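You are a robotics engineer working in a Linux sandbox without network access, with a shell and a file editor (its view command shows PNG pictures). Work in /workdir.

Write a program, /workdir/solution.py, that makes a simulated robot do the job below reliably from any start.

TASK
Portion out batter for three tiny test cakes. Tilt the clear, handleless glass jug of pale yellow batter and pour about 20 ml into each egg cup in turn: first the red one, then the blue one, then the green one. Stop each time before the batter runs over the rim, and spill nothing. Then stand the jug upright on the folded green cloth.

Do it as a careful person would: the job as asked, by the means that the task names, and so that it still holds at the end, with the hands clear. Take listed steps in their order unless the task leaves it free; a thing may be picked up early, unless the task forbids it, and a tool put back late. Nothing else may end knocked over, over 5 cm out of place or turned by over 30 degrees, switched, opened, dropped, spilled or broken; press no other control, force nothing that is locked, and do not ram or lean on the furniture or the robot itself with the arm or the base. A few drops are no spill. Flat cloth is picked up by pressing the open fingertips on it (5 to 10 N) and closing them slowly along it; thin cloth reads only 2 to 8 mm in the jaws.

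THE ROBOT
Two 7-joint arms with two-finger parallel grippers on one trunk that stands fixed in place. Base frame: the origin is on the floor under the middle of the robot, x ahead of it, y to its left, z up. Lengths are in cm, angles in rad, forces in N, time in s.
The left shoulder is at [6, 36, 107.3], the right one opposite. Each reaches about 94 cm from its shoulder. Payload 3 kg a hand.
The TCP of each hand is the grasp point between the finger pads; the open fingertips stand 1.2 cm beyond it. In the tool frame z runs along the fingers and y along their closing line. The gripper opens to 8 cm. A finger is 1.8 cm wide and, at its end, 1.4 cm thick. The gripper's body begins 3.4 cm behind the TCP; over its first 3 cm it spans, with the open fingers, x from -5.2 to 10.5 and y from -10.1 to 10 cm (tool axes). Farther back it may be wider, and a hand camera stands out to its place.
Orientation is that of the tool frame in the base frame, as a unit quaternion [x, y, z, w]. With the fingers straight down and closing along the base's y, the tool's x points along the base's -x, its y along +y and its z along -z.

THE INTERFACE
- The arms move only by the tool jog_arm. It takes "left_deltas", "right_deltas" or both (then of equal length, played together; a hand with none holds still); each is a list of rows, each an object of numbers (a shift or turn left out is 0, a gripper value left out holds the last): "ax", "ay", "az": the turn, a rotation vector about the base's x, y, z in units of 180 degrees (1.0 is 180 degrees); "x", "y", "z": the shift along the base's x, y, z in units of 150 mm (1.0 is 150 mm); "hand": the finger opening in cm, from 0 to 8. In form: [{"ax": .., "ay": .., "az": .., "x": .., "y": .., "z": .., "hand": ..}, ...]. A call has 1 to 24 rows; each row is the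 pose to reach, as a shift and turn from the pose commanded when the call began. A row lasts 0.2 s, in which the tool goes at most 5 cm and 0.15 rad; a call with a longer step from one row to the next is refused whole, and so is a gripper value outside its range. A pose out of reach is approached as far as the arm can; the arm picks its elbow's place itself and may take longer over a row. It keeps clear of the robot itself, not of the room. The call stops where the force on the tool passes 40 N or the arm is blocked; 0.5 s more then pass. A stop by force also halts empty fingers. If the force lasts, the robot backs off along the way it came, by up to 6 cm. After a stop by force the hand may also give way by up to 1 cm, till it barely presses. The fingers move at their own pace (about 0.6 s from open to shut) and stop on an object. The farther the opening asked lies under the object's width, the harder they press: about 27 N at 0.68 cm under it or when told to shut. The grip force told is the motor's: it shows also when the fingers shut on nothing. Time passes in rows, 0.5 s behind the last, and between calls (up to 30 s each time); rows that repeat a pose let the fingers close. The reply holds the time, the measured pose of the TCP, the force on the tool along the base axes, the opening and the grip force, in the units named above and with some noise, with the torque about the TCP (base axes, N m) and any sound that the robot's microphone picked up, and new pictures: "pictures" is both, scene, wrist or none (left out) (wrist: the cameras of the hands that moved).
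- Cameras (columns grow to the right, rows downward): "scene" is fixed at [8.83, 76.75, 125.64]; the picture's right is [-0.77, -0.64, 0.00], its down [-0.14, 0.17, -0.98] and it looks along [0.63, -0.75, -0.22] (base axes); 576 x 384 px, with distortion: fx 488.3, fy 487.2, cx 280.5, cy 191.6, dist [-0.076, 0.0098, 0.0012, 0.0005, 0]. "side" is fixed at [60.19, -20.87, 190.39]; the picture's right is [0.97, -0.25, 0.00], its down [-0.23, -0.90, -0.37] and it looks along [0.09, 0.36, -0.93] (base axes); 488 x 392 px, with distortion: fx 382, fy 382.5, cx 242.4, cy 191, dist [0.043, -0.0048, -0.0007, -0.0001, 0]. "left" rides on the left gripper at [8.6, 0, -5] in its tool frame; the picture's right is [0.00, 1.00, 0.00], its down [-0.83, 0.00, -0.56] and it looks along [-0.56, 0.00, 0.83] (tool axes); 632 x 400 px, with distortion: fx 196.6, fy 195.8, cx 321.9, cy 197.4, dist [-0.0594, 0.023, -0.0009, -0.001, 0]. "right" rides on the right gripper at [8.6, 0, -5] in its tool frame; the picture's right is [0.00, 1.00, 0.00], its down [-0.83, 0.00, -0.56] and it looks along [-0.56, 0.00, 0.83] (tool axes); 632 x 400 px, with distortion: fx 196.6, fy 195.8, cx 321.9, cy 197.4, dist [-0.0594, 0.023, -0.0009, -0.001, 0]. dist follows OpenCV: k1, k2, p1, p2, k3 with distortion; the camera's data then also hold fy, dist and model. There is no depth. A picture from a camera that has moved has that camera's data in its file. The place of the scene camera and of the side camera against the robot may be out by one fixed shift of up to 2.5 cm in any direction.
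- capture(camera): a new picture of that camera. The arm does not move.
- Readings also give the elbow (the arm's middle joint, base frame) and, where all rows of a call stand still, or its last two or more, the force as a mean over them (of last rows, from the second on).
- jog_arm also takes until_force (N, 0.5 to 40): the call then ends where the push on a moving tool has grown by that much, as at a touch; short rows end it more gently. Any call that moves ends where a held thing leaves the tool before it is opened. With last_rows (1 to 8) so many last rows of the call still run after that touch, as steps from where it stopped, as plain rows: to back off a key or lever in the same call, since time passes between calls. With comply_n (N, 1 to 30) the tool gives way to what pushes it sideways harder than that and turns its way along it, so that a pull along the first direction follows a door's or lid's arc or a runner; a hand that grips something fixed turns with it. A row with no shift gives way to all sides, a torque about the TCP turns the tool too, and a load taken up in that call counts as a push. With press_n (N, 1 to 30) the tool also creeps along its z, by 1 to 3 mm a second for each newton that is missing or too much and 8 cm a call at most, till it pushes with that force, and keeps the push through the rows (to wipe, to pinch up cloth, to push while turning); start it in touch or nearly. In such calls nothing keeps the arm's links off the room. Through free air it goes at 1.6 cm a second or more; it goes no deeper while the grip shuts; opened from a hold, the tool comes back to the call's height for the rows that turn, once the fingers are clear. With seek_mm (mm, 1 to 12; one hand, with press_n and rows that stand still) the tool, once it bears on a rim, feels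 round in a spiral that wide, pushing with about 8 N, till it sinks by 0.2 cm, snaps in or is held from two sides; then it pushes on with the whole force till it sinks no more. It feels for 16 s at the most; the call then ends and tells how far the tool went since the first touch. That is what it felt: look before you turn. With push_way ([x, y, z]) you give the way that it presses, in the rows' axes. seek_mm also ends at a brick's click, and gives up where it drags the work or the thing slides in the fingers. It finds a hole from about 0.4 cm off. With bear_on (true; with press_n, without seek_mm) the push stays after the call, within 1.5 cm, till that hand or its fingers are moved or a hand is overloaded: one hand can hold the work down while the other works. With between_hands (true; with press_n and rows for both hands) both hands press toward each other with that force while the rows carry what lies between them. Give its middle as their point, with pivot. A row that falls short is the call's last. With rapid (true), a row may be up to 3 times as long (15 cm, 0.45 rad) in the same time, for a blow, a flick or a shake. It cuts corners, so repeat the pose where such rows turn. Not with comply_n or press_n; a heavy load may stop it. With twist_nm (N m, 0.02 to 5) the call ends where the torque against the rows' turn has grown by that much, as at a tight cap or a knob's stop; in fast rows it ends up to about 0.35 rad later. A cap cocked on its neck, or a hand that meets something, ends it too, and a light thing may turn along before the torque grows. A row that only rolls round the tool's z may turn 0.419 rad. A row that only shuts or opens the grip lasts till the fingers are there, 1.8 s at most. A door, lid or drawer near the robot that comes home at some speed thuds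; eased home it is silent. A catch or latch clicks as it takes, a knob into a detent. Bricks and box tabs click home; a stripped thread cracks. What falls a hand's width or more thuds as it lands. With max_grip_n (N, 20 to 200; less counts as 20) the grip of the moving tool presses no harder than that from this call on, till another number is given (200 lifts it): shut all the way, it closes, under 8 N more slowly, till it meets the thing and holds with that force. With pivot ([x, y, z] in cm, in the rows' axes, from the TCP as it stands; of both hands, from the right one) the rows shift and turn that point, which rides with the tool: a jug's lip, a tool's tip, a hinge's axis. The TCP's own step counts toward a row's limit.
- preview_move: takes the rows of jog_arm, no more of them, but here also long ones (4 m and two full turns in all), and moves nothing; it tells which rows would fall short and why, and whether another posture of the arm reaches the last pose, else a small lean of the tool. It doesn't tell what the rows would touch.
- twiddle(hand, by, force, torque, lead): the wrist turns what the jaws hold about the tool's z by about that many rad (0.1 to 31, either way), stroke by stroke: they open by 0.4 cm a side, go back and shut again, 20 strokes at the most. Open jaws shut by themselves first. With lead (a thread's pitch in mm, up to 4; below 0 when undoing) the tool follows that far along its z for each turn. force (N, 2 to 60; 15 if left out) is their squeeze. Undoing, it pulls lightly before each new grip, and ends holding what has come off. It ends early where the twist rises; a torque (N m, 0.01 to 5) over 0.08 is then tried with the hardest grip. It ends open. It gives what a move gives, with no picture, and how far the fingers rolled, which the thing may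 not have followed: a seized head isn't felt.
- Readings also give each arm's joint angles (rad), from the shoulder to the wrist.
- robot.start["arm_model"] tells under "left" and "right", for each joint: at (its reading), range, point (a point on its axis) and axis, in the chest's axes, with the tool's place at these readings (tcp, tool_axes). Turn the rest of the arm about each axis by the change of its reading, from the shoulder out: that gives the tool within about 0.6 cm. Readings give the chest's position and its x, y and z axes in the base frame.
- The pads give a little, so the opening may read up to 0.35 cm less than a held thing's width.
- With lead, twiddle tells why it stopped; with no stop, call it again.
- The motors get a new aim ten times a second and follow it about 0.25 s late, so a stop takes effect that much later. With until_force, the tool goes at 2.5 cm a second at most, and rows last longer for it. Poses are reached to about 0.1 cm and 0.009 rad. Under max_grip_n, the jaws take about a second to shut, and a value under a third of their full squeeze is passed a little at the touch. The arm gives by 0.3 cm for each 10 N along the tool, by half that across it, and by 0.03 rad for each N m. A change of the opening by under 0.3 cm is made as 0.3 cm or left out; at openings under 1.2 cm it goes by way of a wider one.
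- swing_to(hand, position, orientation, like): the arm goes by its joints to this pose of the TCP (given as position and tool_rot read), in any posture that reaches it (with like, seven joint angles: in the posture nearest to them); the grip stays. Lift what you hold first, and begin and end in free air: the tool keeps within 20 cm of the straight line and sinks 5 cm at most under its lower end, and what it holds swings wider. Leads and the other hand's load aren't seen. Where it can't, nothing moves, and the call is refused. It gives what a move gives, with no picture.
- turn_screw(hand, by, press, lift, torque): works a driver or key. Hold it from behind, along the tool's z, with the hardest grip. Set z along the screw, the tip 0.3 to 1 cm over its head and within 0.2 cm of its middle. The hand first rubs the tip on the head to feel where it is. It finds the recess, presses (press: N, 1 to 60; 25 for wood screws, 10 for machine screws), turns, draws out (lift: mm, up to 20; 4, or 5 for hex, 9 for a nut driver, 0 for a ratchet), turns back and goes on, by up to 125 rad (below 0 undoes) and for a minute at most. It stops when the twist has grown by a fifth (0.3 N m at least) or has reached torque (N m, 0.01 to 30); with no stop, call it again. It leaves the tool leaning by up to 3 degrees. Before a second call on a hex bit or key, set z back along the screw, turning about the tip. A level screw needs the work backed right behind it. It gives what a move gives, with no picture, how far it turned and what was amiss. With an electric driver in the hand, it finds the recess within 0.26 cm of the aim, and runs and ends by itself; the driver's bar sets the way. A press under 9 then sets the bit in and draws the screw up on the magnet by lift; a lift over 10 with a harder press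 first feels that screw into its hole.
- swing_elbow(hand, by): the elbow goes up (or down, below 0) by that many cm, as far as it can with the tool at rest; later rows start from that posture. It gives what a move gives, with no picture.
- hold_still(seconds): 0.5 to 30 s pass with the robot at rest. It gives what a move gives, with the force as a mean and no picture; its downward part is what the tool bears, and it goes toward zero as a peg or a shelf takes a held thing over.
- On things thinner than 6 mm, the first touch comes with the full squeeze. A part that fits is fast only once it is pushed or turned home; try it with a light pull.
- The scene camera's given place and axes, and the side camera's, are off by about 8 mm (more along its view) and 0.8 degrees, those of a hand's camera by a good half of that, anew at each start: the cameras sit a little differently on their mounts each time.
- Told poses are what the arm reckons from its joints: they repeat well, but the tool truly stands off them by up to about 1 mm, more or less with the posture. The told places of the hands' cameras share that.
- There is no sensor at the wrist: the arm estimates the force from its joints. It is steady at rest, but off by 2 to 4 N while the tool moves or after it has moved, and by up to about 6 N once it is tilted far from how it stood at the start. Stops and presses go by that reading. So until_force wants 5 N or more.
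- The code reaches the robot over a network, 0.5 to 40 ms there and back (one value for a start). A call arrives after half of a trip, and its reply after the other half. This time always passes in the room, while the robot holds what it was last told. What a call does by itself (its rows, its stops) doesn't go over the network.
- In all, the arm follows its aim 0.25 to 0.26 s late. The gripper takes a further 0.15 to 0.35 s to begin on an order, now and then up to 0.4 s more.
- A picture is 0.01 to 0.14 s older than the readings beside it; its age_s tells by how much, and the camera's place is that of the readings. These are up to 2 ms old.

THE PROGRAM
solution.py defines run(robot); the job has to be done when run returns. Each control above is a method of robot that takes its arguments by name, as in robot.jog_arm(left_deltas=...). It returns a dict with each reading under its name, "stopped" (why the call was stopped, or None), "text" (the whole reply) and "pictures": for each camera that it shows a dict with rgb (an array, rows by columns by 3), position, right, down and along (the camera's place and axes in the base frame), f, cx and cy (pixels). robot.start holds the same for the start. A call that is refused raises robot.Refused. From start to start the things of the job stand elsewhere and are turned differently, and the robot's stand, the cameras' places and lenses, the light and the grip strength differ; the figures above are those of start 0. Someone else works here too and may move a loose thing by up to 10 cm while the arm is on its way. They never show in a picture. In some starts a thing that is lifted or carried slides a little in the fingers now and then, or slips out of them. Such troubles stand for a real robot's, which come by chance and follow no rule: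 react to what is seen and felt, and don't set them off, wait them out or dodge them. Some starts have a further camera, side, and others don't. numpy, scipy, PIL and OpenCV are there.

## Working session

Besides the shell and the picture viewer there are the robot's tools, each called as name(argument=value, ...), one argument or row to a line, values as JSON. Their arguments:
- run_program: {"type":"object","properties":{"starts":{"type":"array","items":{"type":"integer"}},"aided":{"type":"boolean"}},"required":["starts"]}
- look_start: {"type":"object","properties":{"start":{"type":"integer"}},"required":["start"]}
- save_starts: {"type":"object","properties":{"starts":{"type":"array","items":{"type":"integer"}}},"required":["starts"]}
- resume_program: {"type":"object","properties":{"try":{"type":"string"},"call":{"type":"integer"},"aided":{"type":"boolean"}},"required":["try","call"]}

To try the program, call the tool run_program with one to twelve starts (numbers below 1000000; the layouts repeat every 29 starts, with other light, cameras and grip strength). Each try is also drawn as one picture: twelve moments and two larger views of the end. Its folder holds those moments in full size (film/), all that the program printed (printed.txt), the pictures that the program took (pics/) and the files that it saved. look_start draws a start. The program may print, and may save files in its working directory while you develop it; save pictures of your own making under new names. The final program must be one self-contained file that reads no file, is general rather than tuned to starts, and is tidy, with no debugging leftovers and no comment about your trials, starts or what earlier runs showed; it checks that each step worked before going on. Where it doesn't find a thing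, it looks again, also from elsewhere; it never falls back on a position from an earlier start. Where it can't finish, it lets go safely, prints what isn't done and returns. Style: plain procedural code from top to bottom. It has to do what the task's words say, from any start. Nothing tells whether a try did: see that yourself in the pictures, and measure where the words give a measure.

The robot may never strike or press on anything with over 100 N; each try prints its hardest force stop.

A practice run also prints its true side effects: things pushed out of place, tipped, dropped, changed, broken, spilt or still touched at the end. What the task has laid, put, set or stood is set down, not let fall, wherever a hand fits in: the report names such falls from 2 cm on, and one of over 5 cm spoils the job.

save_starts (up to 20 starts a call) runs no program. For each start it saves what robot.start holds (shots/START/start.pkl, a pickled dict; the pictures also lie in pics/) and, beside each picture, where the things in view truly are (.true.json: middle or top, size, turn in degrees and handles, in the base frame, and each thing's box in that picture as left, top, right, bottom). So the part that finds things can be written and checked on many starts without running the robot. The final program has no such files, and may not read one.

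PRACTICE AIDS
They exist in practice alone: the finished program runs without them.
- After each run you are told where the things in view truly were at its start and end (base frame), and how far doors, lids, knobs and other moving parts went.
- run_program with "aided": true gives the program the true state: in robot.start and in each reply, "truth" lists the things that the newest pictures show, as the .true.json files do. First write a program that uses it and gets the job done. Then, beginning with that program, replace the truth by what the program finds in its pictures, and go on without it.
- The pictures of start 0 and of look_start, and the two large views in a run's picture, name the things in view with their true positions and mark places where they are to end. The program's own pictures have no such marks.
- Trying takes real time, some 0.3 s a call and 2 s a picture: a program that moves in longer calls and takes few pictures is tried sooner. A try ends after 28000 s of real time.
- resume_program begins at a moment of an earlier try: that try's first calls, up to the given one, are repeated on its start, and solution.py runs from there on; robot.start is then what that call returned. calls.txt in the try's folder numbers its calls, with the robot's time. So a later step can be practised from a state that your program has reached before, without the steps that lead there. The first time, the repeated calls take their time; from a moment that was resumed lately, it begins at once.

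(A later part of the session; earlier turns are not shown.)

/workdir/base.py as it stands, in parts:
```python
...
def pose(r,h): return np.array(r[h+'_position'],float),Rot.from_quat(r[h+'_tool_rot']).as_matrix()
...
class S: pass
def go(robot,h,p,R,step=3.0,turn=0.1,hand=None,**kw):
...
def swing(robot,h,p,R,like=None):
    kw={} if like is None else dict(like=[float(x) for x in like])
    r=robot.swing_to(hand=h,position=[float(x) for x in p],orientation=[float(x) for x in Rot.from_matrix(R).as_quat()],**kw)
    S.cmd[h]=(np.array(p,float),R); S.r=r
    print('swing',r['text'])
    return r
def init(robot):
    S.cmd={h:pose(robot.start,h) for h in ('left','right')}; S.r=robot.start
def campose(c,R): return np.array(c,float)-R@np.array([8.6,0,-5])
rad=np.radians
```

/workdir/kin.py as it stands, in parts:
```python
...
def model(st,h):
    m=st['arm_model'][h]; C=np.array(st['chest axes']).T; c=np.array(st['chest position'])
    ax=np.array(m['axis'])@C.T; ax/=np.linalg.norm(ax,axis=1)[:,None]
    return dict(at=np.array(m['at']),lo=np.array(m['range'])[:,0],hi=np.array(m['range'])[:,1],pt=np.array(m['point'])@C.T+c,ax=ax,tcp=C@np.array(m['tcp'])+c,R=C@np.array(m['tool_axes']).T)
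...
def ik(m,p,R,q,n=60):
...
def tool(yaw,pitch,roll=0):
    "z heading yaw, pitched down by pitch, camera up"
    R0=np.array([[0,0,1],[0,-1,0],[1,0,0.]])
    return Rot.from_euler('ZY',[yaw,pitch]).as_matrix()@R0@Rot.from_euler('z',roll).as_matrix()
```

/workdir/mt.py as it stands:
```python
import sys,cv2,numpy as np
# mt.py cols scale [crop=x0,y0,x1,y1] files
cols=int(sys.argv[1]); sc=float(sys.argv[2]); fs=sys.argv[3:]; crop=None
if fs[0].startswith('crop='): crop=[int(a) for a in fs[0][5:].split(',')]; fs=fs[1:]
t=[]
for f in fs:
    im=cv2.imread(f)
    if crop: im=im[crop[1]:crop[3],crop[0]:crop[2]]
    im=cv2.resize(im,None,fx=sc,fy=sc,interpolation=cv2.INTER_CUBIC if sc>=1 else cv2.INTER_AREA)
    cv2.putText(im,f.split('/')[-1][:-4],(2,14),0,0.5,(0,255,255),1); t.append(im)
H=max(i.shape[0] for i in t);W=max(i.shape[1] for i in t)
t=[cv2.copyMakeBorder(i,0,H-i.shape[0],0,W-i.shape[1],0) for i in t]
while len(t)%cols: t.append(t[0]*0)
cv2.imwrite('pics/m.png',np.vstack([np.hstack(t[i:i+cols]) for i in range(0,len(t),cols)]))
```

View /workdir/pics/m.png

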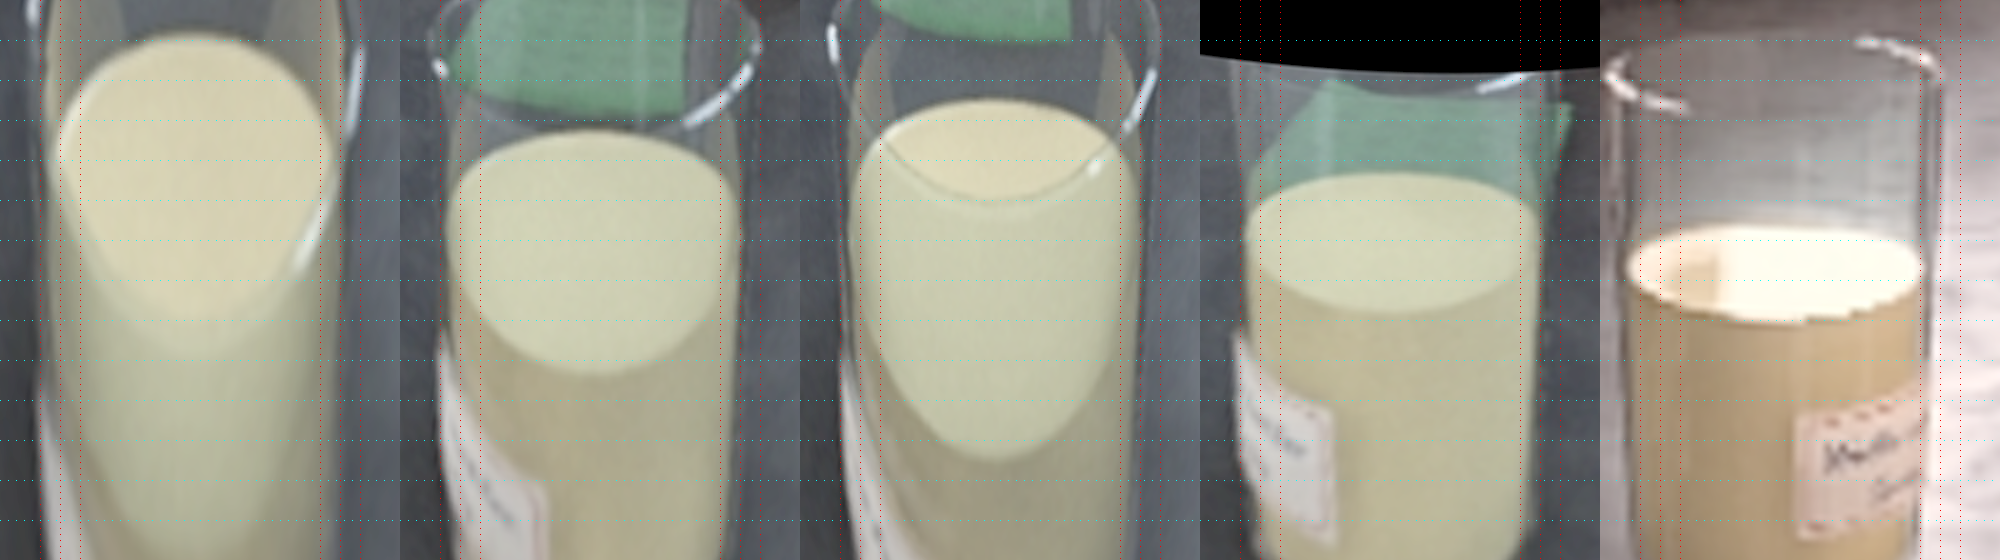

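```bash
cd /workdir; cat >> base.py <<'E'
def grip(robot,h,w,n=5,**kw):
    r=robot.jog_arm(**{h+'_deltas':[dict(hand=w)]*n},**kw); S.r=r
    print('grip',w,'->',r[h+'_width'],r[h+'_grip_force'],r[h+'_wrist_force'],r['stopped']); return r
def tj(robot,cam='side'):
    r=robot.capture(camera=cam)
    j=[t for t in r['truth'] if t['name'].startswith('jug')]
    print('   truth',j); return j[0] if j else None
E
cat > e2.py <<'E'
def run(robot):
    init(robot); st=robot.start
    h='left'; m=model(st,h)
    jug=np.array([72.5,17.4,91.0])
    R=tool(rad(-50),rad(0)); p=np.array([66,25,112.])
    q,ok=ik(m,p,R,[0.2,0.4,0,2,2.2,1,-2.2]); print(q,ok)
    swing(robot,h,p,R,q)
    for yaw,hh in [(-50,6),(-56,6),(-62,6),(-68,6),(-74,6),(-50,8),(-62,8)]:
        u=np.array([np.cos(rad(yaw)),np.sin(rad(yaw)),0]); R=tool(rad(yaw),0)
        go(robot,h,jug-u*7+[0,0,hh+4],R)
        go(robot,h,jug-u*7+[0,0,hh],R)
        r=go(robot,h,jug-u*0.8+[0,0,hh],R,step=0.5,until_force=8)
        tj(robot,h)
        grip(robot,h,0); j=tj(robot,h)
        grip(robot,h,8)
        go(robot,h,jug-u*7+[0,0,hh],R,step=1); j=tj(robot,'side')
        jug=np.array(j['centre']); jug[2]=91
E
cat kin.py base.py e2.py > solution.py
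```

```text
(no output)
```

run_program(
  starts=[0],
  aided=true,
)

```text
start 0: the program ran to its end; ended at 79 s after 64 calls; force stops 0; side effects: batter jug is still touched; picture: runs/004_start0/film.png
truly, at the start (base frame, cm): jug of waffle batter middle [72.5, 17.4, 97.0], turned -79.0 degrees; egg cup middle [68.1, -2.8, 93.1], turned 109.0 degrees; egg cup middle [83.4, -10.3, 93.1], turned -121.0 degrees; egg cup middle [64.7, -21.2, 93.1], turned -42.0 degrees; folded cleaning cloth middle [79.2, 38.9, 91.8], turned 153.0 degrees; hob power key middle [64.4, -48.0, 91.6], slid to -0.0 (shut 0.0, open 0.2); hob minus key middle [64.4, -52.0, 91.6], slid to -0.0 (shut 0.0, open 0.2)
truly, at the end (base frame, cm): jug of waffle batter middle [69.7, 22.4, 97.0], turned -80.0 degrees; egg cup middle [68.1, -2.8, 93.1], turned 109.0 degrees; egg cup middle [83.4, -10.3, 93.1], turned -121.0 degrees; egg cup middle [64.7, -21.2, 93.1], turned -42.0 degrees; folded cleaning cloth middle [79.2, 38.9, 91.8], turned 153.0 degrees; top tableware drawer middle [81.8, 16.8, 77.4], slid to 0.0 (shut 0.0, open 45.0); pepper jar middle [95.5, 36.5, 96.5], turned -70.0 degrees; marjoram jar middle [96.5, 42.0, 96.5], turned -70.0 degrees; kitchen roll middle [103.0, 20.0, 102.5], turned -90.0 degrees; paprika jar middle [95.0, 47.5, 96.5], turned -70.0 degrees; hob power key middle [64.4, -48.0, 91.6], slid to -0.0 (shut 0.0, open 0.2); hob minus key middle [64.4, -52.0, 91.6], slid to -0.0 (shut 0.0, open 0.2)
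truly, parts that move: hob power key slides from 0 (shut) to 2 (open) mm: -0 at the start, -0 to -0 on the way, -0 at the end; hob minus key slides from 0 (shut) to 2 (open) mm: -0 at the start, -0 to -0 on the way, -0 at the end; top tableware drawer slides from 0 (shut) to 450 (open) mm: 0 at the start, 0 to 0 on the way, 0 at the end; air fryer timer dial turns from 0 (shut) to 270 (open) degrees: 0 at the start, 0 to 0 on the way, 0 at the end; middle tableware drawer slides from 0 (shut) to 450 (open) mm: 0 at the start, 0 to 0 on the way, 0 at the end
0.02  0.02 -0.01] 0.0022 q [-0.04, 0.579, -0.094, 1.906, 1.728, 1.515, 0.656] F [5.1, -1.0, 0.3] w 8.0 t 57.0
   truth [{'name': 'jug of waffle batter', 'centre': [72.4, 17.4, 97.0], 'size': [8.4, 8.0, 12.0], 'yaw': -78.0, 'tilt': 0, 'foot_top_z': [91.0, 103.0]}]
go left [ 67.9   22.76 103.  ] err [-0.04 -0.04 -0.04] 0.0061 q [0.035, 0.232, -0.028, 2.26, 2.175, 1.169, 0.527] F [4.7, -1.6, -1.4] w 8.0 t 58.6
go left [67.9  22.76 99.  ] err [-0.03 -0.    0.02] 0.0023 q [0.024, 0.321, -0.028, 2.248, 2.19, 1.223, 0.463] F [3.1, 0.4, 0.5] w 8.0 t 59.5
go left [71.89 18.01 99.  ] err [-0.02 -0.04  0.01] 0.0023 q [0.117, 0.415, -0.023, 2.094, 2.264, 1.14, 0.48] F [4.0, 1.7, 0.2] w 8.0 t 62.6
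   truth [{'name': 'jug of waffle batter', 'centre': [72.5, 17.4, 97.0], 'size': [8.4, 8.0, 12.0], 'yaw': -78.0, 'tilt': 0, 'foot_top_z': [91.0, 103.0]}]
grip 0 -> 7.82 27.3 [3.6, 1.2, 1.0] None
   truth [{'name': 'jug of waffle batter', 'centre': [72.4, 17.4, 97.0], 'size': [8.4, 8.0, 12.0], 'yaw': -78.0, 'tilt': 0, 'foot_top_z': [91.0, 103.0]}]
grip 8 -> 8.0 0.1 [3.5, 1.5, 0.2] None
go left [67.9  22.76 99.  ] err [ 0.01 -0.04  0.02] 0.0023 q [0.056, 0.321, -0.058, 2.25, 2.196, 1.227, 0.469] F [4.1, -1.4, 2.0] w 8.0 t 68.1
   truth [{'name': 'jug of waffle batter', 'centre': [72.4, 17.4, 97.0], 'size': [8.4, 8.0, 12.0], 'yaw': -78.0, 'tilt': 0, 'foot_top_z': [91.0, 103.0]}]
go left [ 69.11  23.58 103.  ] err [-0.01 -0.02  0.  ] 0.0033 q [0.016, 0.332, -0.091, 2.124, 1.915, 1.33, 0.649] F [4.8, -0.3, -0.5] w 8.0 t 69.3
go left [69.11 23.58 99.  ] err [ 0.04 -0.01  0.04] 0.0043 q [0.007, 0.417, -0.086, 2.108, 1.934, 1.36, 0.583] F [4.0, -0.5, -0.1] w 8.0 t 70.3
go left [72.02 18.11 99.  ] err [-0.07  0.07  0.1 ] 0.0017 q [0.065, 0.476, -0.031, 2.004, 2.005, 1.267, 0.595] F [2.1, 1.9, 3.1] w 8.0 t 73.4
   truth [{'name': 'jug of waffle batter', 'centre': [72.5, 17.0, 97.1], 'size': [8.4, 8.0, 12.0], 'yaw': -80.0, 'tilt': 1, 'foot_top_z': [91.0, 103.2]}]
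grip 0 -> 7.94 25.7 [2.9, 0.9, 3.1] None
   truth [{'name': 'jug of waffle batter', 'centre': [72.5, 17.0, 97.0], 'size': [8.4, 8.0, 12.0], 'yaw': -80.0, 'tilt': 1, 'foot_top_z': [91.0, 103.1]}]
grip 8 -> 8.0 0.6 [2.7, 0.7, 3.6] None
go left [69.11 23.58 99.  ] err [-0.01 -0.    0.01] 0.0003 q [-0.007, 0.415, -0.072, 2.11, 1.932, 1.356, 0.581] F [6.0, -2.7, -0.5] w 8.0 t 78.9
   truth [{'name': 'jug of waffle batter', 'centre': [69.7, 22.4, 97.0], 'size': [8.4, 8.0, 12.0], 'yaw': -80.0, 'tilt': 0, 'foot_top_z': [91.0, 103.0]}]
```

```bash
cd /workdir; grep -E "grip 0|truth|STOP" runs/004_start0/printed.txt | sed 's/.*centre.: //; s/.size.: [^]]*], //' ; python3 mt.py 3 1 $(ls runs/004_start0/pics/*_left.png | sed -n '2,4p') runs/004_start0/film/0[369]*
```

```text
[72.5, 17.4, 97.0], 'yaw': -79.0, 'tilt': 0, 'foot_top_z': [91.0, 103.0]}]
grip 0 -> 7.66 26.8 [3.0, 1.5, 1.7] None
[72.5, 17.4, 97.0], 'yaw': -79.0, 'tilt': 0, 'foot_top_z': [91.0, 103.0]}]
[72.5, 17.4, 97.0], 'yaw': -79.0, 'tilt': 0, 'foot_top_z': [91.0, 103.0]}]
[72.5, 17.4, 97.0], 'yaw': -79.0, 'tilt': 0, 'foot_top_z': [91.0, 103.0]}]
grip 0 -> 7.82 27.2 [3.7, -0.6, 0.9] None
[72.5, 17.4, 97.0], 'yaw': -79.0, 'tilt': 0, 'foot_top_z': [91.0, 103.0]}]
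[72.5, 17.4, 97.0], 'yaw': -79.0, 'tilt': 0, 'foot_top_z': [91.0, 103.0]}]
[72.5, 17.4, 97.0], 'yaw': -79.0, 'tilt': 0, 'foot_top_z': [91.0, 103.0]}]
grip 0 -> 7.84 26.8 [2.1, 0.0, 0.1] None
[72.5, 17.4, 97.0], 'yaw': -79.0, 'tilt': 0, 'foot_top_z': [91.0, 103.0]}]
[72.5, 17.4, 97.0], 'yaw': -78.0, 'tilt': 0, 'foot_top_z': [91.0, 103.0]}]
[72.5, 17.4, 97.0], 'yaw': -78.0, 'tilt': 0, 'foot_top_z': [91.0, 103.0]}]
grip 0 -> 7.73 27.4 [3.0, 0.3, 0.5] None
[72.5, 17.4, 97.0], 'yaw': -78.0, 'tilt': 0, 'foot_top_z': [91.0, 103.0]}]
[72.5, 17.4, 97.0], 'yaw': -78.0, 'tilt': 0, 'foot_top_z': [91.0, 103.0]}]
[72.5, 17.4, 97.0], 'yaw': -78.0, 'tilt': 0, 'foot_top_z': [91.0, 103.0]}]
grip 0 -> 7.57 26.7 [4.0, -0.6, -0.7] None
[72.4, 17.4, 97.0], 'yaw': -78.0, 'tilt': 0, 'foot_top_z': [91.0, 103.0]}]
[72.4, 17.4, 97.0], 'yaw': -78.0, 'tilt': 0, 'foot_top_z': [91.0, 103.0]}]
[72.5, 17.4, 97.0], 'yaw': -78.0, 'tilt': 0, 'foot_top_z': [91.0, 103.0]}]
grip 0 -> 7.82 27.3 [3.6, 1.2, 1.0] None
[72.4, 17.4, 97.0], 'yaw': -78.0, 'tilt': 0, 'foot_top_z': [91.0, 103.0]}]
[72.4, 17.4, 97.0], 'yaw': -78.0, 'tilt': 0, 'foot_top_z': [91.0, 103.0]}]
[72.5, 17.0, 97.1], 'yaw': -80.0, 'tilt': 1, 'foot_top_z': [91.0, 103.2]}]
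grip 0 -> 7.94 25.7 [2.9, 0.9, 3.1] None
[72.5, 17.0, 97.0], 'yaw': -80.0, 'tilt': 1, 'foot_top_z': [91.0, 103.1]}]
[69.7, 22.4, 97.0], 'yaw': -80.0, 'tilt': 0, 'foot_top_z': [91.0, 103.0]}]
```

View /workdir/pics/m.png

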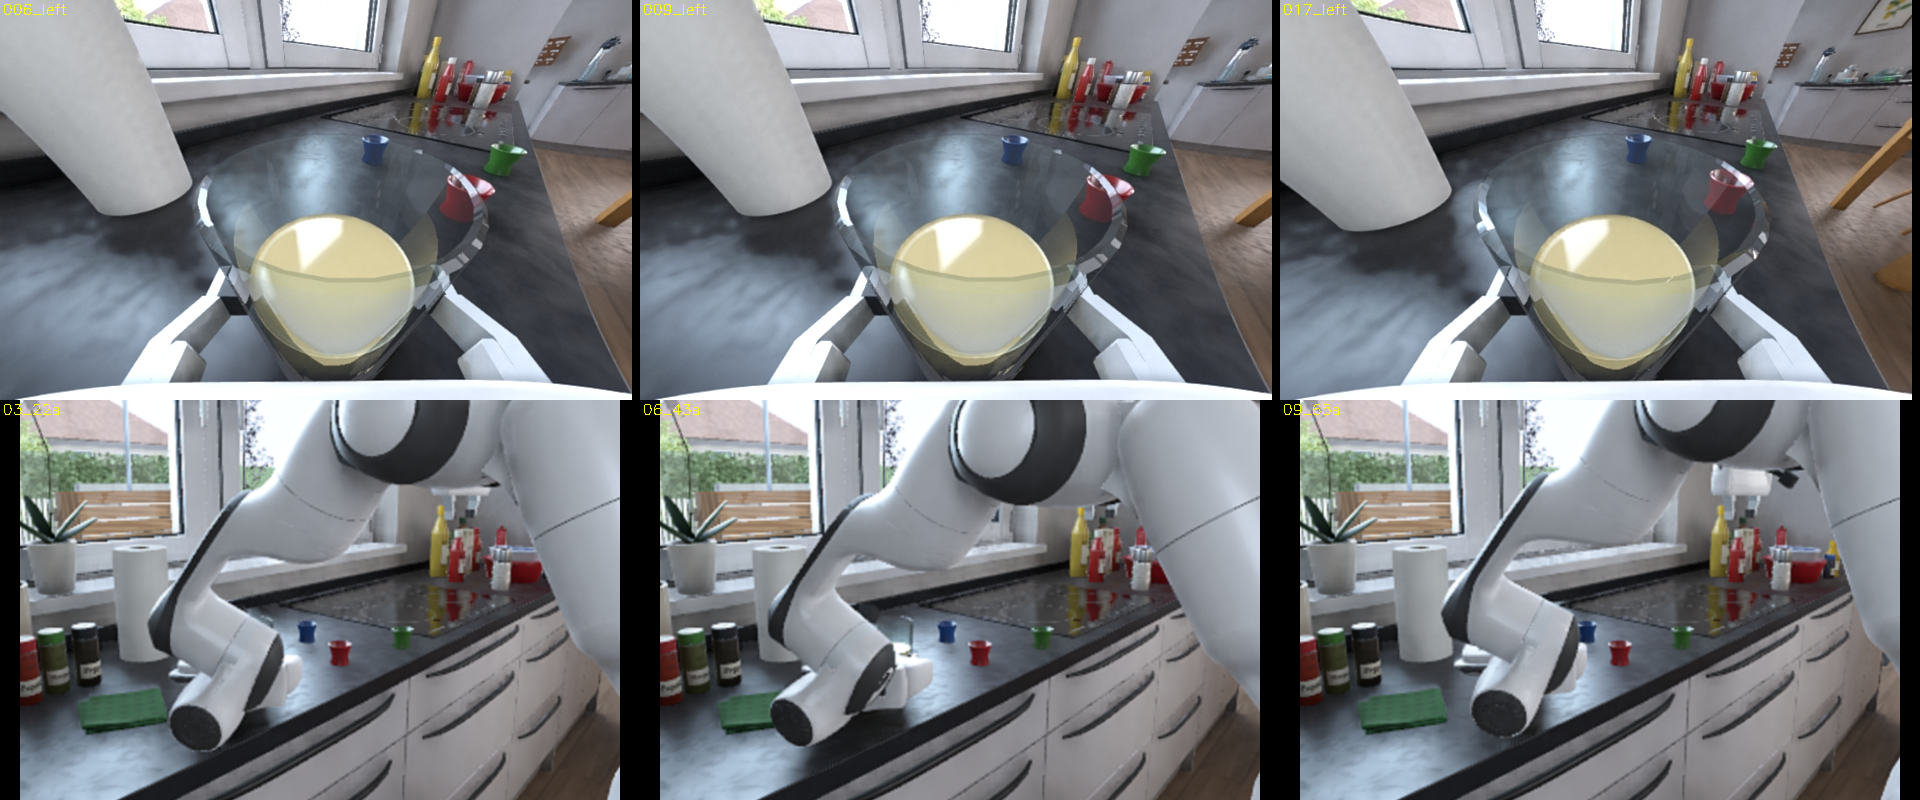

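```bash
cd /workdir; cat >> base.py <<'E'
def path(robot,h,poses,hand=None,**kw):
    for i in range(0,len(poses),24):
        p0,R0=S.cmd[h]; rows=[]
        for p,R in poses[i:i+24]:
            v=Rot.from_matrix(R@R0.T).as_rotvec()
            row=dict(zip(['x','y','z','ax','ay','az'],[float(x) for x in np.r_[(p-p0)/15,v/np.pi]]))
            if hand is not None: row['hand']=hand
            rows.append(row)
        r=robot.jog_arm(**{h+'_deltas':rows},**kw); S.cmd[h]=(p,R); S.r=r
        if r['stopped']: print('STOP',r['stopped']); break
    return r
def pitch_of(r,h): return np.degrees(np.arcsin(-pose(r,h)[1][2,2]))
def aim(cam,target):
    d=np.array(target,float)-cam; yaw=np.arctan2(d[1],d[0]); el=np.arctan2(-d[2],np.hypot(d[0],d[1]))
    R=tool(yaw,el-rad(34)); return campose(cam,R),R
E
cat > e3.py <<'E'
def run(robot):
    init(robot); st=robot.start
    jug=np.array([72.5,17.4,91.0]); cup=np.array([68.1,-2.8,91.0])
    go(robot,'left',S.cmd['left'][0]+[-5,28,8],S.cmd['left'][1])
    h='right'; m=model(st,h)
    yaw=rad(0); R=tool(yaw,0); u=R[:,2]; p=jug-u*9+[0,0,20]
    q,ok=ik(m,p,R,[0.9,0.5,-0.1,1.8,-2.2,1.1,-0.4]); print(q,ok)
    swing(robot,h,p,R,q)
    go(robot,h,jug-u*7+[0,0,6],R)
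    for z0 in (1.0,0.7,0.5,0.3,0.1,-0.1):
        r=go(robot,h,jug-u*z0+[0,0,6],R,step=0.5); j=tj(robot,h)
    jug=np.array(j['centre']); jug[2]=91
    go(robot,h,jug-u*0.4+[0,0,6],R,step=0.5)
    grip(robot,h,0); j=tj(robot,h)
    go(robot,h,jug-u*0.4+[0,0,14],R,step=1); j=tj(robot,h)
    LIP=np.array([6,0,4.4])
    def at(th,z,off=0.8):
        R=tool(yaw,rad(th)); return cup-u*off+[0,0,z]-R@LIP,R
    p,R=at(0,20); go(robot,h,p,R,step=1.5); tj(robot,h)
    path(robot,h,[at(t,12*np.cos(rad(t))+1.0+7*max(0,1-t/40)) for t in np.arange(2,46.1,2)]); tj(robot,h)
    p,R=aim(cup+[6,17,16],cup+[0,0,4])
    q,ok=ik(model(st,'left'),p,R,[0,0.3,0,2,1.7,1.2,0.6]); print(q,ok)
    swing(robot,'left',p+[0,8,12],R,q)
    go(robot,'left',p,R)
    robot.capture(camera='left');robot.capture(camera='scene')
    for t in np.arange(47,56.1,0.5):
        r=path(robot,h,[at(t,12*np.cos(rad(t))+1.0)]*2,pictures='wrist')
        robot.capture(camera='left')
        print(t,round(pitch_of(r,h),2),r['clock'],r['right_wrist_force'],r['truth'])
    for k in range(4):
        r=robot.hold_still(seconds=1.0); robot.capture(camera='right');robot.capture(camera='left')
    path(robot,h,[at(t,12*np.cos(rad(t))+1.0) for t in np.arange(54,40,-3)]); tj(robot,h);robot.capture(camera='left')
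    print(r['text'])
E
cat kin.py base.py e3.py > solution.py
```

```text
(no output)
```

run_program(
  starts=[0],
  aided=true,
)

```text
start 0: the program ran to its end; ended at 61 s after 81 calls; force stops 0; side effects: batter jug tipped; batter jug is still touched; something was spilt; picture: runs/005_start0/film.png
truly, at the start (base frame, cm): jug of waffle batter middle [72.5, 17.4, 97.0], turned -79.0 degrees; egg cup middle [68.1, -2.8, 93.1], turned 109.0 degrees; egg cup middle [83.4, -10.3, 93.1], turned -121.0 degrees; egg cup middle [64.7, -21.2, 93.1], turned -42.0 degrees; folded cleaning cloth middle [79.2, 38.9, 91.8], turned 153.0 degrees; hob power key middle [64.4, -48.0, 91.6], slid to -0.0 (shut 0.0, open 0.2); hob minus key middle [64.4, -52.0, 91.6], slid to -0.0 (shut 0.0, open 0.2)
truly, at the end (base frame, cm): jug of waffle batter middle [60.4, -2.8, 99.1], turned -83.0 degrees; egg cup middle [68.1, -2.8, 93.1], turned 109.0 degrees; egg cup middle [83.4, -10.3, 93.1], turned -121.0 degrees; egg cup middle [64.7, -21.2, 93.1], turned -42.0 degrees; folded cleaning cloth middle [79.2, 38.9, 91.8], turned 153.0 degrees; top tableware drawer middle [81.8, 16.8, 77.4], slid to 0.0 (shut 0.0, open 45.0); kitchen roll middle [103.0, 20.0, 102.5], turned -90.0 degrees; pepper jar middle [95.5, 36.5, 96.5], turned -70.0 degrees; marjoram jar middle [96.5, 42.0, 96.5], turned -70.0 degrees; paprika jar middle [95.0, 47.5, 96.5], turned -70.0 degrees
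truly, parts that move: hob power key slides from 0 (shut) to 2 (open) mm: -0 at the start, -0 to -0 on the way, -0 at the end; hob minus key slides from 0 (shut) to 2 (open) mm: -0 at the start, -0 to -0 on the way, -0 at the end; top tableware drawer slides from 0 (shut) to 450 (open) mm: 0 at the start, 0 to 0 on the way, 0 at the end; middle tableware drawer slides from 0 (shut) to 450 (open) mm: 0 at the start, 0 to 0 on the way, 0 at the end; air fryer timer dial turns from 0 (shut) to 270 (open) degrees: 0 at the start, 0 to 0 on the way, 0 at the end
entre': [95.0, 47.5, 96.5], 'size': [4.4, 4.2, 11.0], 'yaw': -70.0, 'tilt': 0, 'foot_top_z': [91.0, 102.0]}]
56.0 55.92 52.9 [1.3, 0.5, -1.9] [{'name': 'jug of waffle batter', 'centre': [60.2, -2.8, 98.6], 'size': [8.4, 8.0, 12.0], 'yaw': -84.0, 'tilt': 56, 'foot_top_z': [91.4, 105.9]}, {'name': 'egg cup', 'centre': [68.1, -2.8, 93.1], 'size': [4.5, 4.6, 4.3], 'yaw': 109.0, 'tilt': 0, 'foot_top_z': [91.0, 95.3]}, {'name': 'egg cup', 'centre': [83.4, -10.3, 93.1], 'size': [4.5, 4.6, 4.3], 'yaw': -121.0, 'tilt': 0, 'foot_top_z': [91.0, 95.3]}, {'name': 'egg cup', 'centre': [64.7, -21.2, 93.1], 'size': [4.5, 4.6, 4.3], 'yaw': -42.0, 'tilt': 0, 'foot_top_z': [91.0, 95.3]}, {'name': 'folded cleaning cloth', 'centre': [79.2, 38.9, 91.8], 'size': [12.9, 13.4, 1.6], 'yaw': 153.0, 'tilt': 0, 'foot_top_z': [90.9, 92.7]}, {'name': 'top tableware drawer', 'centre': [81.8, 16.8, 77.4], 'handles': [[57.1, 16.8, 84.2]], 'moves': 'slides', 'axis': [-1.0, 0.0, 0.0], 'now': 0.0, 'shut_open': [0.0, 45.0]}, {'name': 'kitchen roll', 'centre': [103.0, 20.0, 102.5], 'size': [11.2, 11.2, 23.0], 'yaw': -90.0, 'tilt': 0, 'foot_top_z': [91.0, 114.0]}, {'name': 'pepper jar', 'centre': [95.5, 36.5, 96.5], 'size': [4.4, 4.2, 11.0], 'yaw': -70.0,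 'tilt': 0, 'foot_top_z': [91.0, 102.0]}, {'name': 'marjoram jar', 'centre': [96.5, 42.0, 96.5], 'size': [4.4, 4.2, 11.0], 'yaw': -70.0, 'tilt': 0, 'foot_top_z': [91.0, 102.0]}, {'name': 'paprika jar', 'centre': [95.0, 47.5, 96.5], 'size': [4.4, 4.2, 11.0], 'yaw': -70.0, 'tilt': 0, 'foot_top_z': [91.0, 102.0]}]
   truth [{'name': 'jug of waffle batter', 'centre': [60.4, -2.8, 99.1], 'size': [8.4, 8.0, 12.0], 'yaw': -83.0, 'tilt': 42, 'foot_top_z': [91.5, 106.6]}]
clock: 59.4
left_position: [72.42, 9.44, 98.42]
left_tool_rot: [0.407, -0.577, 0.408, 0.578]
left_wrist_force: [2.8, 0.1, -2.7]
left_mean force: [2.8, 0.21, -2.62]
left_wrist_torque: [-0.1, 0.02, -0.06]
left_width: 8.0
left_grip_force: 0.0
left_joint angles: [-0.038, 0.965, 0.173, 1.227, 1.297, 1.723, 0.956]
left_elbow: [36.61, 35.68, 118.61]
right_position: [59.86, -2.81, 99.03]
right_tool_rot: [0.956, 0.0, 0.293, -0.001]
right_wrist_force: [1.4, 0.5, -1.9]
right_mean force: [1.34, 0.41, -1.82]
right_wrist_torque: [-0.14, 0.19, 0.0]
right_width: 7.73
right_grip_force: 26.7
right_joint angles: [0.613, 0.206, -0.068, 2.162, -0.866, 0.374, -1.838]
right_elbow: [18.18, -28.11, 136.5]
chest position: [0.01, -0.0, 107.3]
chest axes: [[1.0, 0.0, -0.0001], [0.0, 1.0, 0.0], [0.0001, 0.0, 1.0]]
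```

```bash
cd /workdir; cut -c1-200 runs/005_start0/printed.txt | grep -v -E "^(left|right|chest)" | sed "s/.name.: .jug of waffle batter., //; s/.size.: [^]]*], //" | cut -c1-170; ls runs/005_start0/pics/*.png | tr '\n' ' ' | sed 's#runs/005_start0/pics/##g'
```

```text
go left [ 46.02  48.33 132.25] err [-0.05  0.03 -0.03] 0.002 q [-0.038, -0.387, -0.195, 1.817, -0.072, 1.703, -0.232] F [2.2, -2.0, -0.8] w 8.0 t 2.6
[ 0.9441736   0.51637187 -0.0515492   1.63242911 -1.96217471  1.00957359
 -0.87030055] True
swing clock: 6.0
go right [65.5 17.4 97. ] err [-0.03  0.02  0.05] 0.0028 q [0.939, 0.775, -0.065, 1.552, -2.053, 1.07, -0.674] F [3.1, -0.3, 2.2] w 8.0 t 7.7
go right [71.5 17.4 97. ] err [ 0.04 -0.01 -0.02] 0.0 q [0.866, 0.902, -0.077, 1.33, -2.058, 0.967, -0.733] F [3.2, -0.3, 0.6] w 8.0 t 10.6
   truth [{'centre': [72.5, 17.4, 97.0], 'yaw': -79.0, 'tilt': 0, 'foot_top_z': [91.0, 103.0]}]
go right [71.8 17.4 97. ] err [ 0.01 -0.03 -0.04] 0.0028 q [0.862, 0.908, -0.079, 1.319, -2.059, 0.962, -0.737] F [3.7, -1.8, 1.3] w 8.0 t 11.4
   truth [{'centre': [72.5, 17.4, 97.0], 'yaw': -79.0, 'tilt': 0, 'foot_top_z': [91.0, 103.0]}]
go right [72.  17.4 97. ] err [-0.01  0.02  0.01] 0.0 q [0.86, 0.913, -0.077, 1.309, -2.058, 0.958, -0.74] F [4.0, -1.2, 1.1] w 8.0 t 12.2
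   truth [{'centre': [72.5, 17.4, 97.0], 'yaw': -79.0, 'tilt': 0, 'foot_top_z': [91.0, 103.0]}]
go right [72.2 17.4 97. ] err [-0.11  0.08  0.02] 0.0028 q [0.859, 0.916, -0.077, 1.302, -2.058, 0.956, -0.742] F [2.0, -0.2, 0.3] w 8.0 t 13.0
   truth [{'centre': [72.6, 17.4, 97.0], 'yaw': -79.0, 'tilt': 0, 'foot_top_z': [91.0, 103.0]}]
go right [72.4 17.4 97. ] err [-0.01  0.02  0.08] 0.004 q [0.855, 0.922, -0.079, 1.292, -2.056, 0.953, -0.745] F [3.6, -1.8, -0.3] w 8.0 t 13.8
   truth [{'centre': [72.9, 17.4, 97.0], 'yaw': -79.0, 'tilt': 0, 'foot_top_z': [91.0, 103.0]}]
go right [72.6 17.4 97. ] err [-0.14  0.02  0.03] 0.0028 q [0.853, 0.925, -0.079, 1.288, -2.056, 0.949, -0.747] F [2.1, -0.1, 0.4] w 8.0 t 14.6
   truth [{'centre': [73.0, 17.4, 97.0], 'yaw': -80.0, 'tilt': 0, 'foot_top_z': [91.0, 103.0]}]
go right [72.6 17.4 97. ] err [-0.05  0.02 -0.04] 0.0 q [0.852, 0.929, -0.079, 1.283, -2.056, 0.949, -0.747] F [3.7, -1.2, 1.2] w 8.0 t 15.4
grip 0 -> 7.73 27.0 [3.8, -1.7, -0.2] None
   truth [{'centre': [73.1, 17.4, 97.0], 'yaw': -80.0, 'tilt': 0, 'foot_top_z': [91.0, 103.0]}]
go right [ 72.6  17.4 105. ] err [0.01 0.   0.01] 0.0 q [0.846, 0.798, -0.079, 1.316, -2.007, 0.899, -0.852] F [3.1, -0.9, -4.0] w 7.73 t 21.1
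   truth [{'centre': [73.1, 17.4, 105.1], 'yaw': -80.0, 'tilt': 0, 'foot_top_z': [99.1, 111.1]}]
go right [ 62.9  -2.8 105. ] err [ 0.04  0.01 -0.01] 0.0028 q [0.85, 0.225, -0.182, 2.201, -2.316, 1.011, -0.473] F [3.4, -1.7, -2.9] w 7.73 t 24.6
   truth [{'centre': [63.4, -2.8, 105.1], 'yaw': -80.0, 'tilt': 0, 'foot_top_z': [99.0, 111.1]}]
   truth [{'centre': [60.3, -2.8, 99.0], 'yaw': -83.0, 'tilt': 46, 'foot_top_z': [91.5, 106.5]}]
[0.01191415 0.95798222 0.09202914 1.22800468 1.35563716 1.75506969
 0.94870417] True
swing clock: 32.5
go left [72.42  9.44 98.43] err [ 0.01  0.   -0.02] 0.004 q [-0.038, 0.967, 0.173, 1.223, 1.297, 1.724, 0.956] F [3.0, 0.3, -1.9] w 8.0 t 34.0
47.0 46.82 35.1 [2.0, -0.1, -2.6] [{'centre': [60.3, -2.8, 99.0], 'yaw': -83.0, 'tilt': 47, 'foot_top_z': [91.5, 106.5]}, {'name': 'egg cup', 
47.5 47.55 36.1 [2.8, 1.2, -3.1] [{'centre': [60.3, -2.8, 99.0], 'yaw': -83.0, 'tilt': 48, 'foot_top_z': [91.5, 106.5]}, {'name': 'egg cup', '
48.0 47.91 37.1 [3.6, 1.3, -2.2] [{'centre': [60.3, -2.8, 98.9], 'yaw': -83.0, 'tilt': 48, 'foot_top_z': [91.5, 106.4]}, {'name': 'egg cup', '
48.5 48.53 38.0 [1.4, 0.5, -2.6] [{'centre': [60.2, -2.8, 98.9], 'yaw': -83.0, 'tilt': 49, 'foot_top_z': [91.5, 106.4]}, {'name': 'egg cup', '
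49.0 48.89 39.0 [1.3, 0.1, -1.8] [{'centre': [60.3, -2.8, 98.9], 'yaw': -83.0, 'tilt': 49, 'foot_top_z': [91.4, 106.4]}, {'name': 'egg cup', '
49.5 49.29 40.0 [0.8, 0.8, -2.9] [{'centre': [60.2, -2.8, 98.9], 'yaw': -83.0, 'tilt': 49, 'foot_top_z': [91.5, 106.4]}, {'name': 'egg cup', '
50.0 49.87 41.0 [1.8, 0.5, -5.0] [{'centre': [60.2, -2.8, 98.9], 'yaw': -83.0, 'tilt': 50, 'foot_top_z': [91.5, 106.3]}, {'name': 'egg cup', '
50.5 50.59 42.0 [1.1, 0.9, -3.6] [{'centre': [60.2, -2.8, 98.9], 'yaw': -84.0, 'tilt': 51, 'foot_top_z': [91.4, 106.3]}, {'name': 'egg cup', '
51.0 50.59 43.0 [1.1, 1.1, -3.6] [{'centre': [60.2, -2.8, 98.9], 'yaw': -84.0, 'tilt': 51, 'foot_top_z': [91.4, 106.3]}, {'name': 'egg cup', '
51.5 51.35 44.0 [0.9, 0.3, -3.5] [{'centre': [60.2, -2.8, 98.8], 'yaw': -84.0, 'tilt': 51, 'foot_top_z': [91.4, 106.2]}, {'name': 'egg cup', '
52.0 51.97 45.0 [0.3, 0.4, -2.3] [{'centre': [60.2, -2.8, 98.8], 'yaw': -84.0, 'tilt': 52, 'foot_top_z': [91.4, 106.2]}, {'name': 'egg cup', '
52.5 52.44 46.0 [-0.3, 0.5, -2.8] [{'centre': [60.2, -2.8, 98.8], 'yaw': -84.0, 'tilt': 52, 'foot_top_z': [91.4, 106.1]}, {'name': 'egg cup', 
53.0 53.17 47.0 [1.9, 0.7, -4.2] [{'centre': [60.2, -2.7, 98.8], 'yaw': -84.0, 'tilt': 53, 'foot_top_z': [91.4, 106.1]}, {'name': 'egg cup', '
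53.5 53.78 48.0 [3.1, 1.9, -4.5] [{'centre': [60.2, -2.8, 98.7], 'yaw': -84.0, 'tilt': 54, 'foot_top_z': [91.4, 106.0]}, {'name': 'egg cup', '
54.0 53.78 49.0 [3.2, 2.0, -4.5] [{'centre': [60.2, -2.8, 98.7], 'yaw': -84.0, 'tilt': 54, 'foot_top_z': [91.4, 106.0]}, {'name': 'egg cup', '
54.5 54.47 50.0 [2.0, 1.0, -4.6] [{'centre': [60.2, -2.8, 98.7], 'yaw': -84.0, 'tilt': 54, 'foot_top_z': [91.4, 106.0]}, {'name': 'egg cup', '
55.0 55.2 51.0 [1.6, 0.2, -3.1] [{'centre': [60.2, -2.8, 98.7], 'yaw': -84.0, 'tilt': 55, 'foot_top_z': [91.4, 105.9]}, {'name': 'egg cup', 'c
55.5 55.2 52.0 [1.5, 0.2, -3.1] [{'centre': [60.2, -2.8, 98.7], 'yaw': -84.0, 'tilt': 55, 'foot_top_z': [91.4, 106.0]}, {'name': 'egg cup', 'c
56.0 55.92 52.9 [1.3, 0.5, -1.9] [{'centre': [60.2, -2.8, 98.6], 'yaw': -84.0, 'tilt': 56, 'foot_top_z': [91.4, 105.9]}, {'name': 'egg cup', '
   truth [{'centre': [60.4, -2.8, 99.1], 'yaw': -83.0, 'tilt': 42, 'foot_top_z': [91.5, 106.6]}]
clock: 59.4
000_left.png 000_right.png 000_scene.png 000_side.png 006_right.png 009_right.png 011_right.png 013_right.png 015_right.png 017_right.png 021_right.png 023_right.png 026_right.png 029_right.png 032_left.png 033_scene.png 034_right.png 035_left.png 036_right.png 037_left.png 038_right.png 039_left.png 040_right.png 041_left.png 042_right.png 043_left.png 044_right.png 046_left.png 047_right.png 048_left.png 049_right.png 050_left.png 051_right.png 052_left.png 053_right.png 054_left.png 055_right.png 056_left.png 058_right.png 059_left.png 060_right.png 061_left.png 062_right.png 063_left.png 064_right.png 065_left.png 066_right.png 067_left.png 068_right.png 070_left.png 071_right.png 072_left.png 073_right.png 074_left.png 076_right.png 077_left.png 080_right.png 081_left.png 083_right.png 084_left.png 086_right.png 087_left.png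 089_right.png 091_left.png 
```

```bash
cd /workdir; d=runs/005_start0/pics; python3 mt.py 3 1 $d/029_right.png $d/032_left.png $d/033_scene.png $d/058_right.png $d/059_left.png $d/066_right.png $d/067_left.png $d/089_right.png $d/091_left.png; cp pics/m.png pics/m1.png;  python3 mt.py 6 1.6 crop=222,130,422,330 $(ls $d/*right.png | tail -18)
```

```text
(no output)
```

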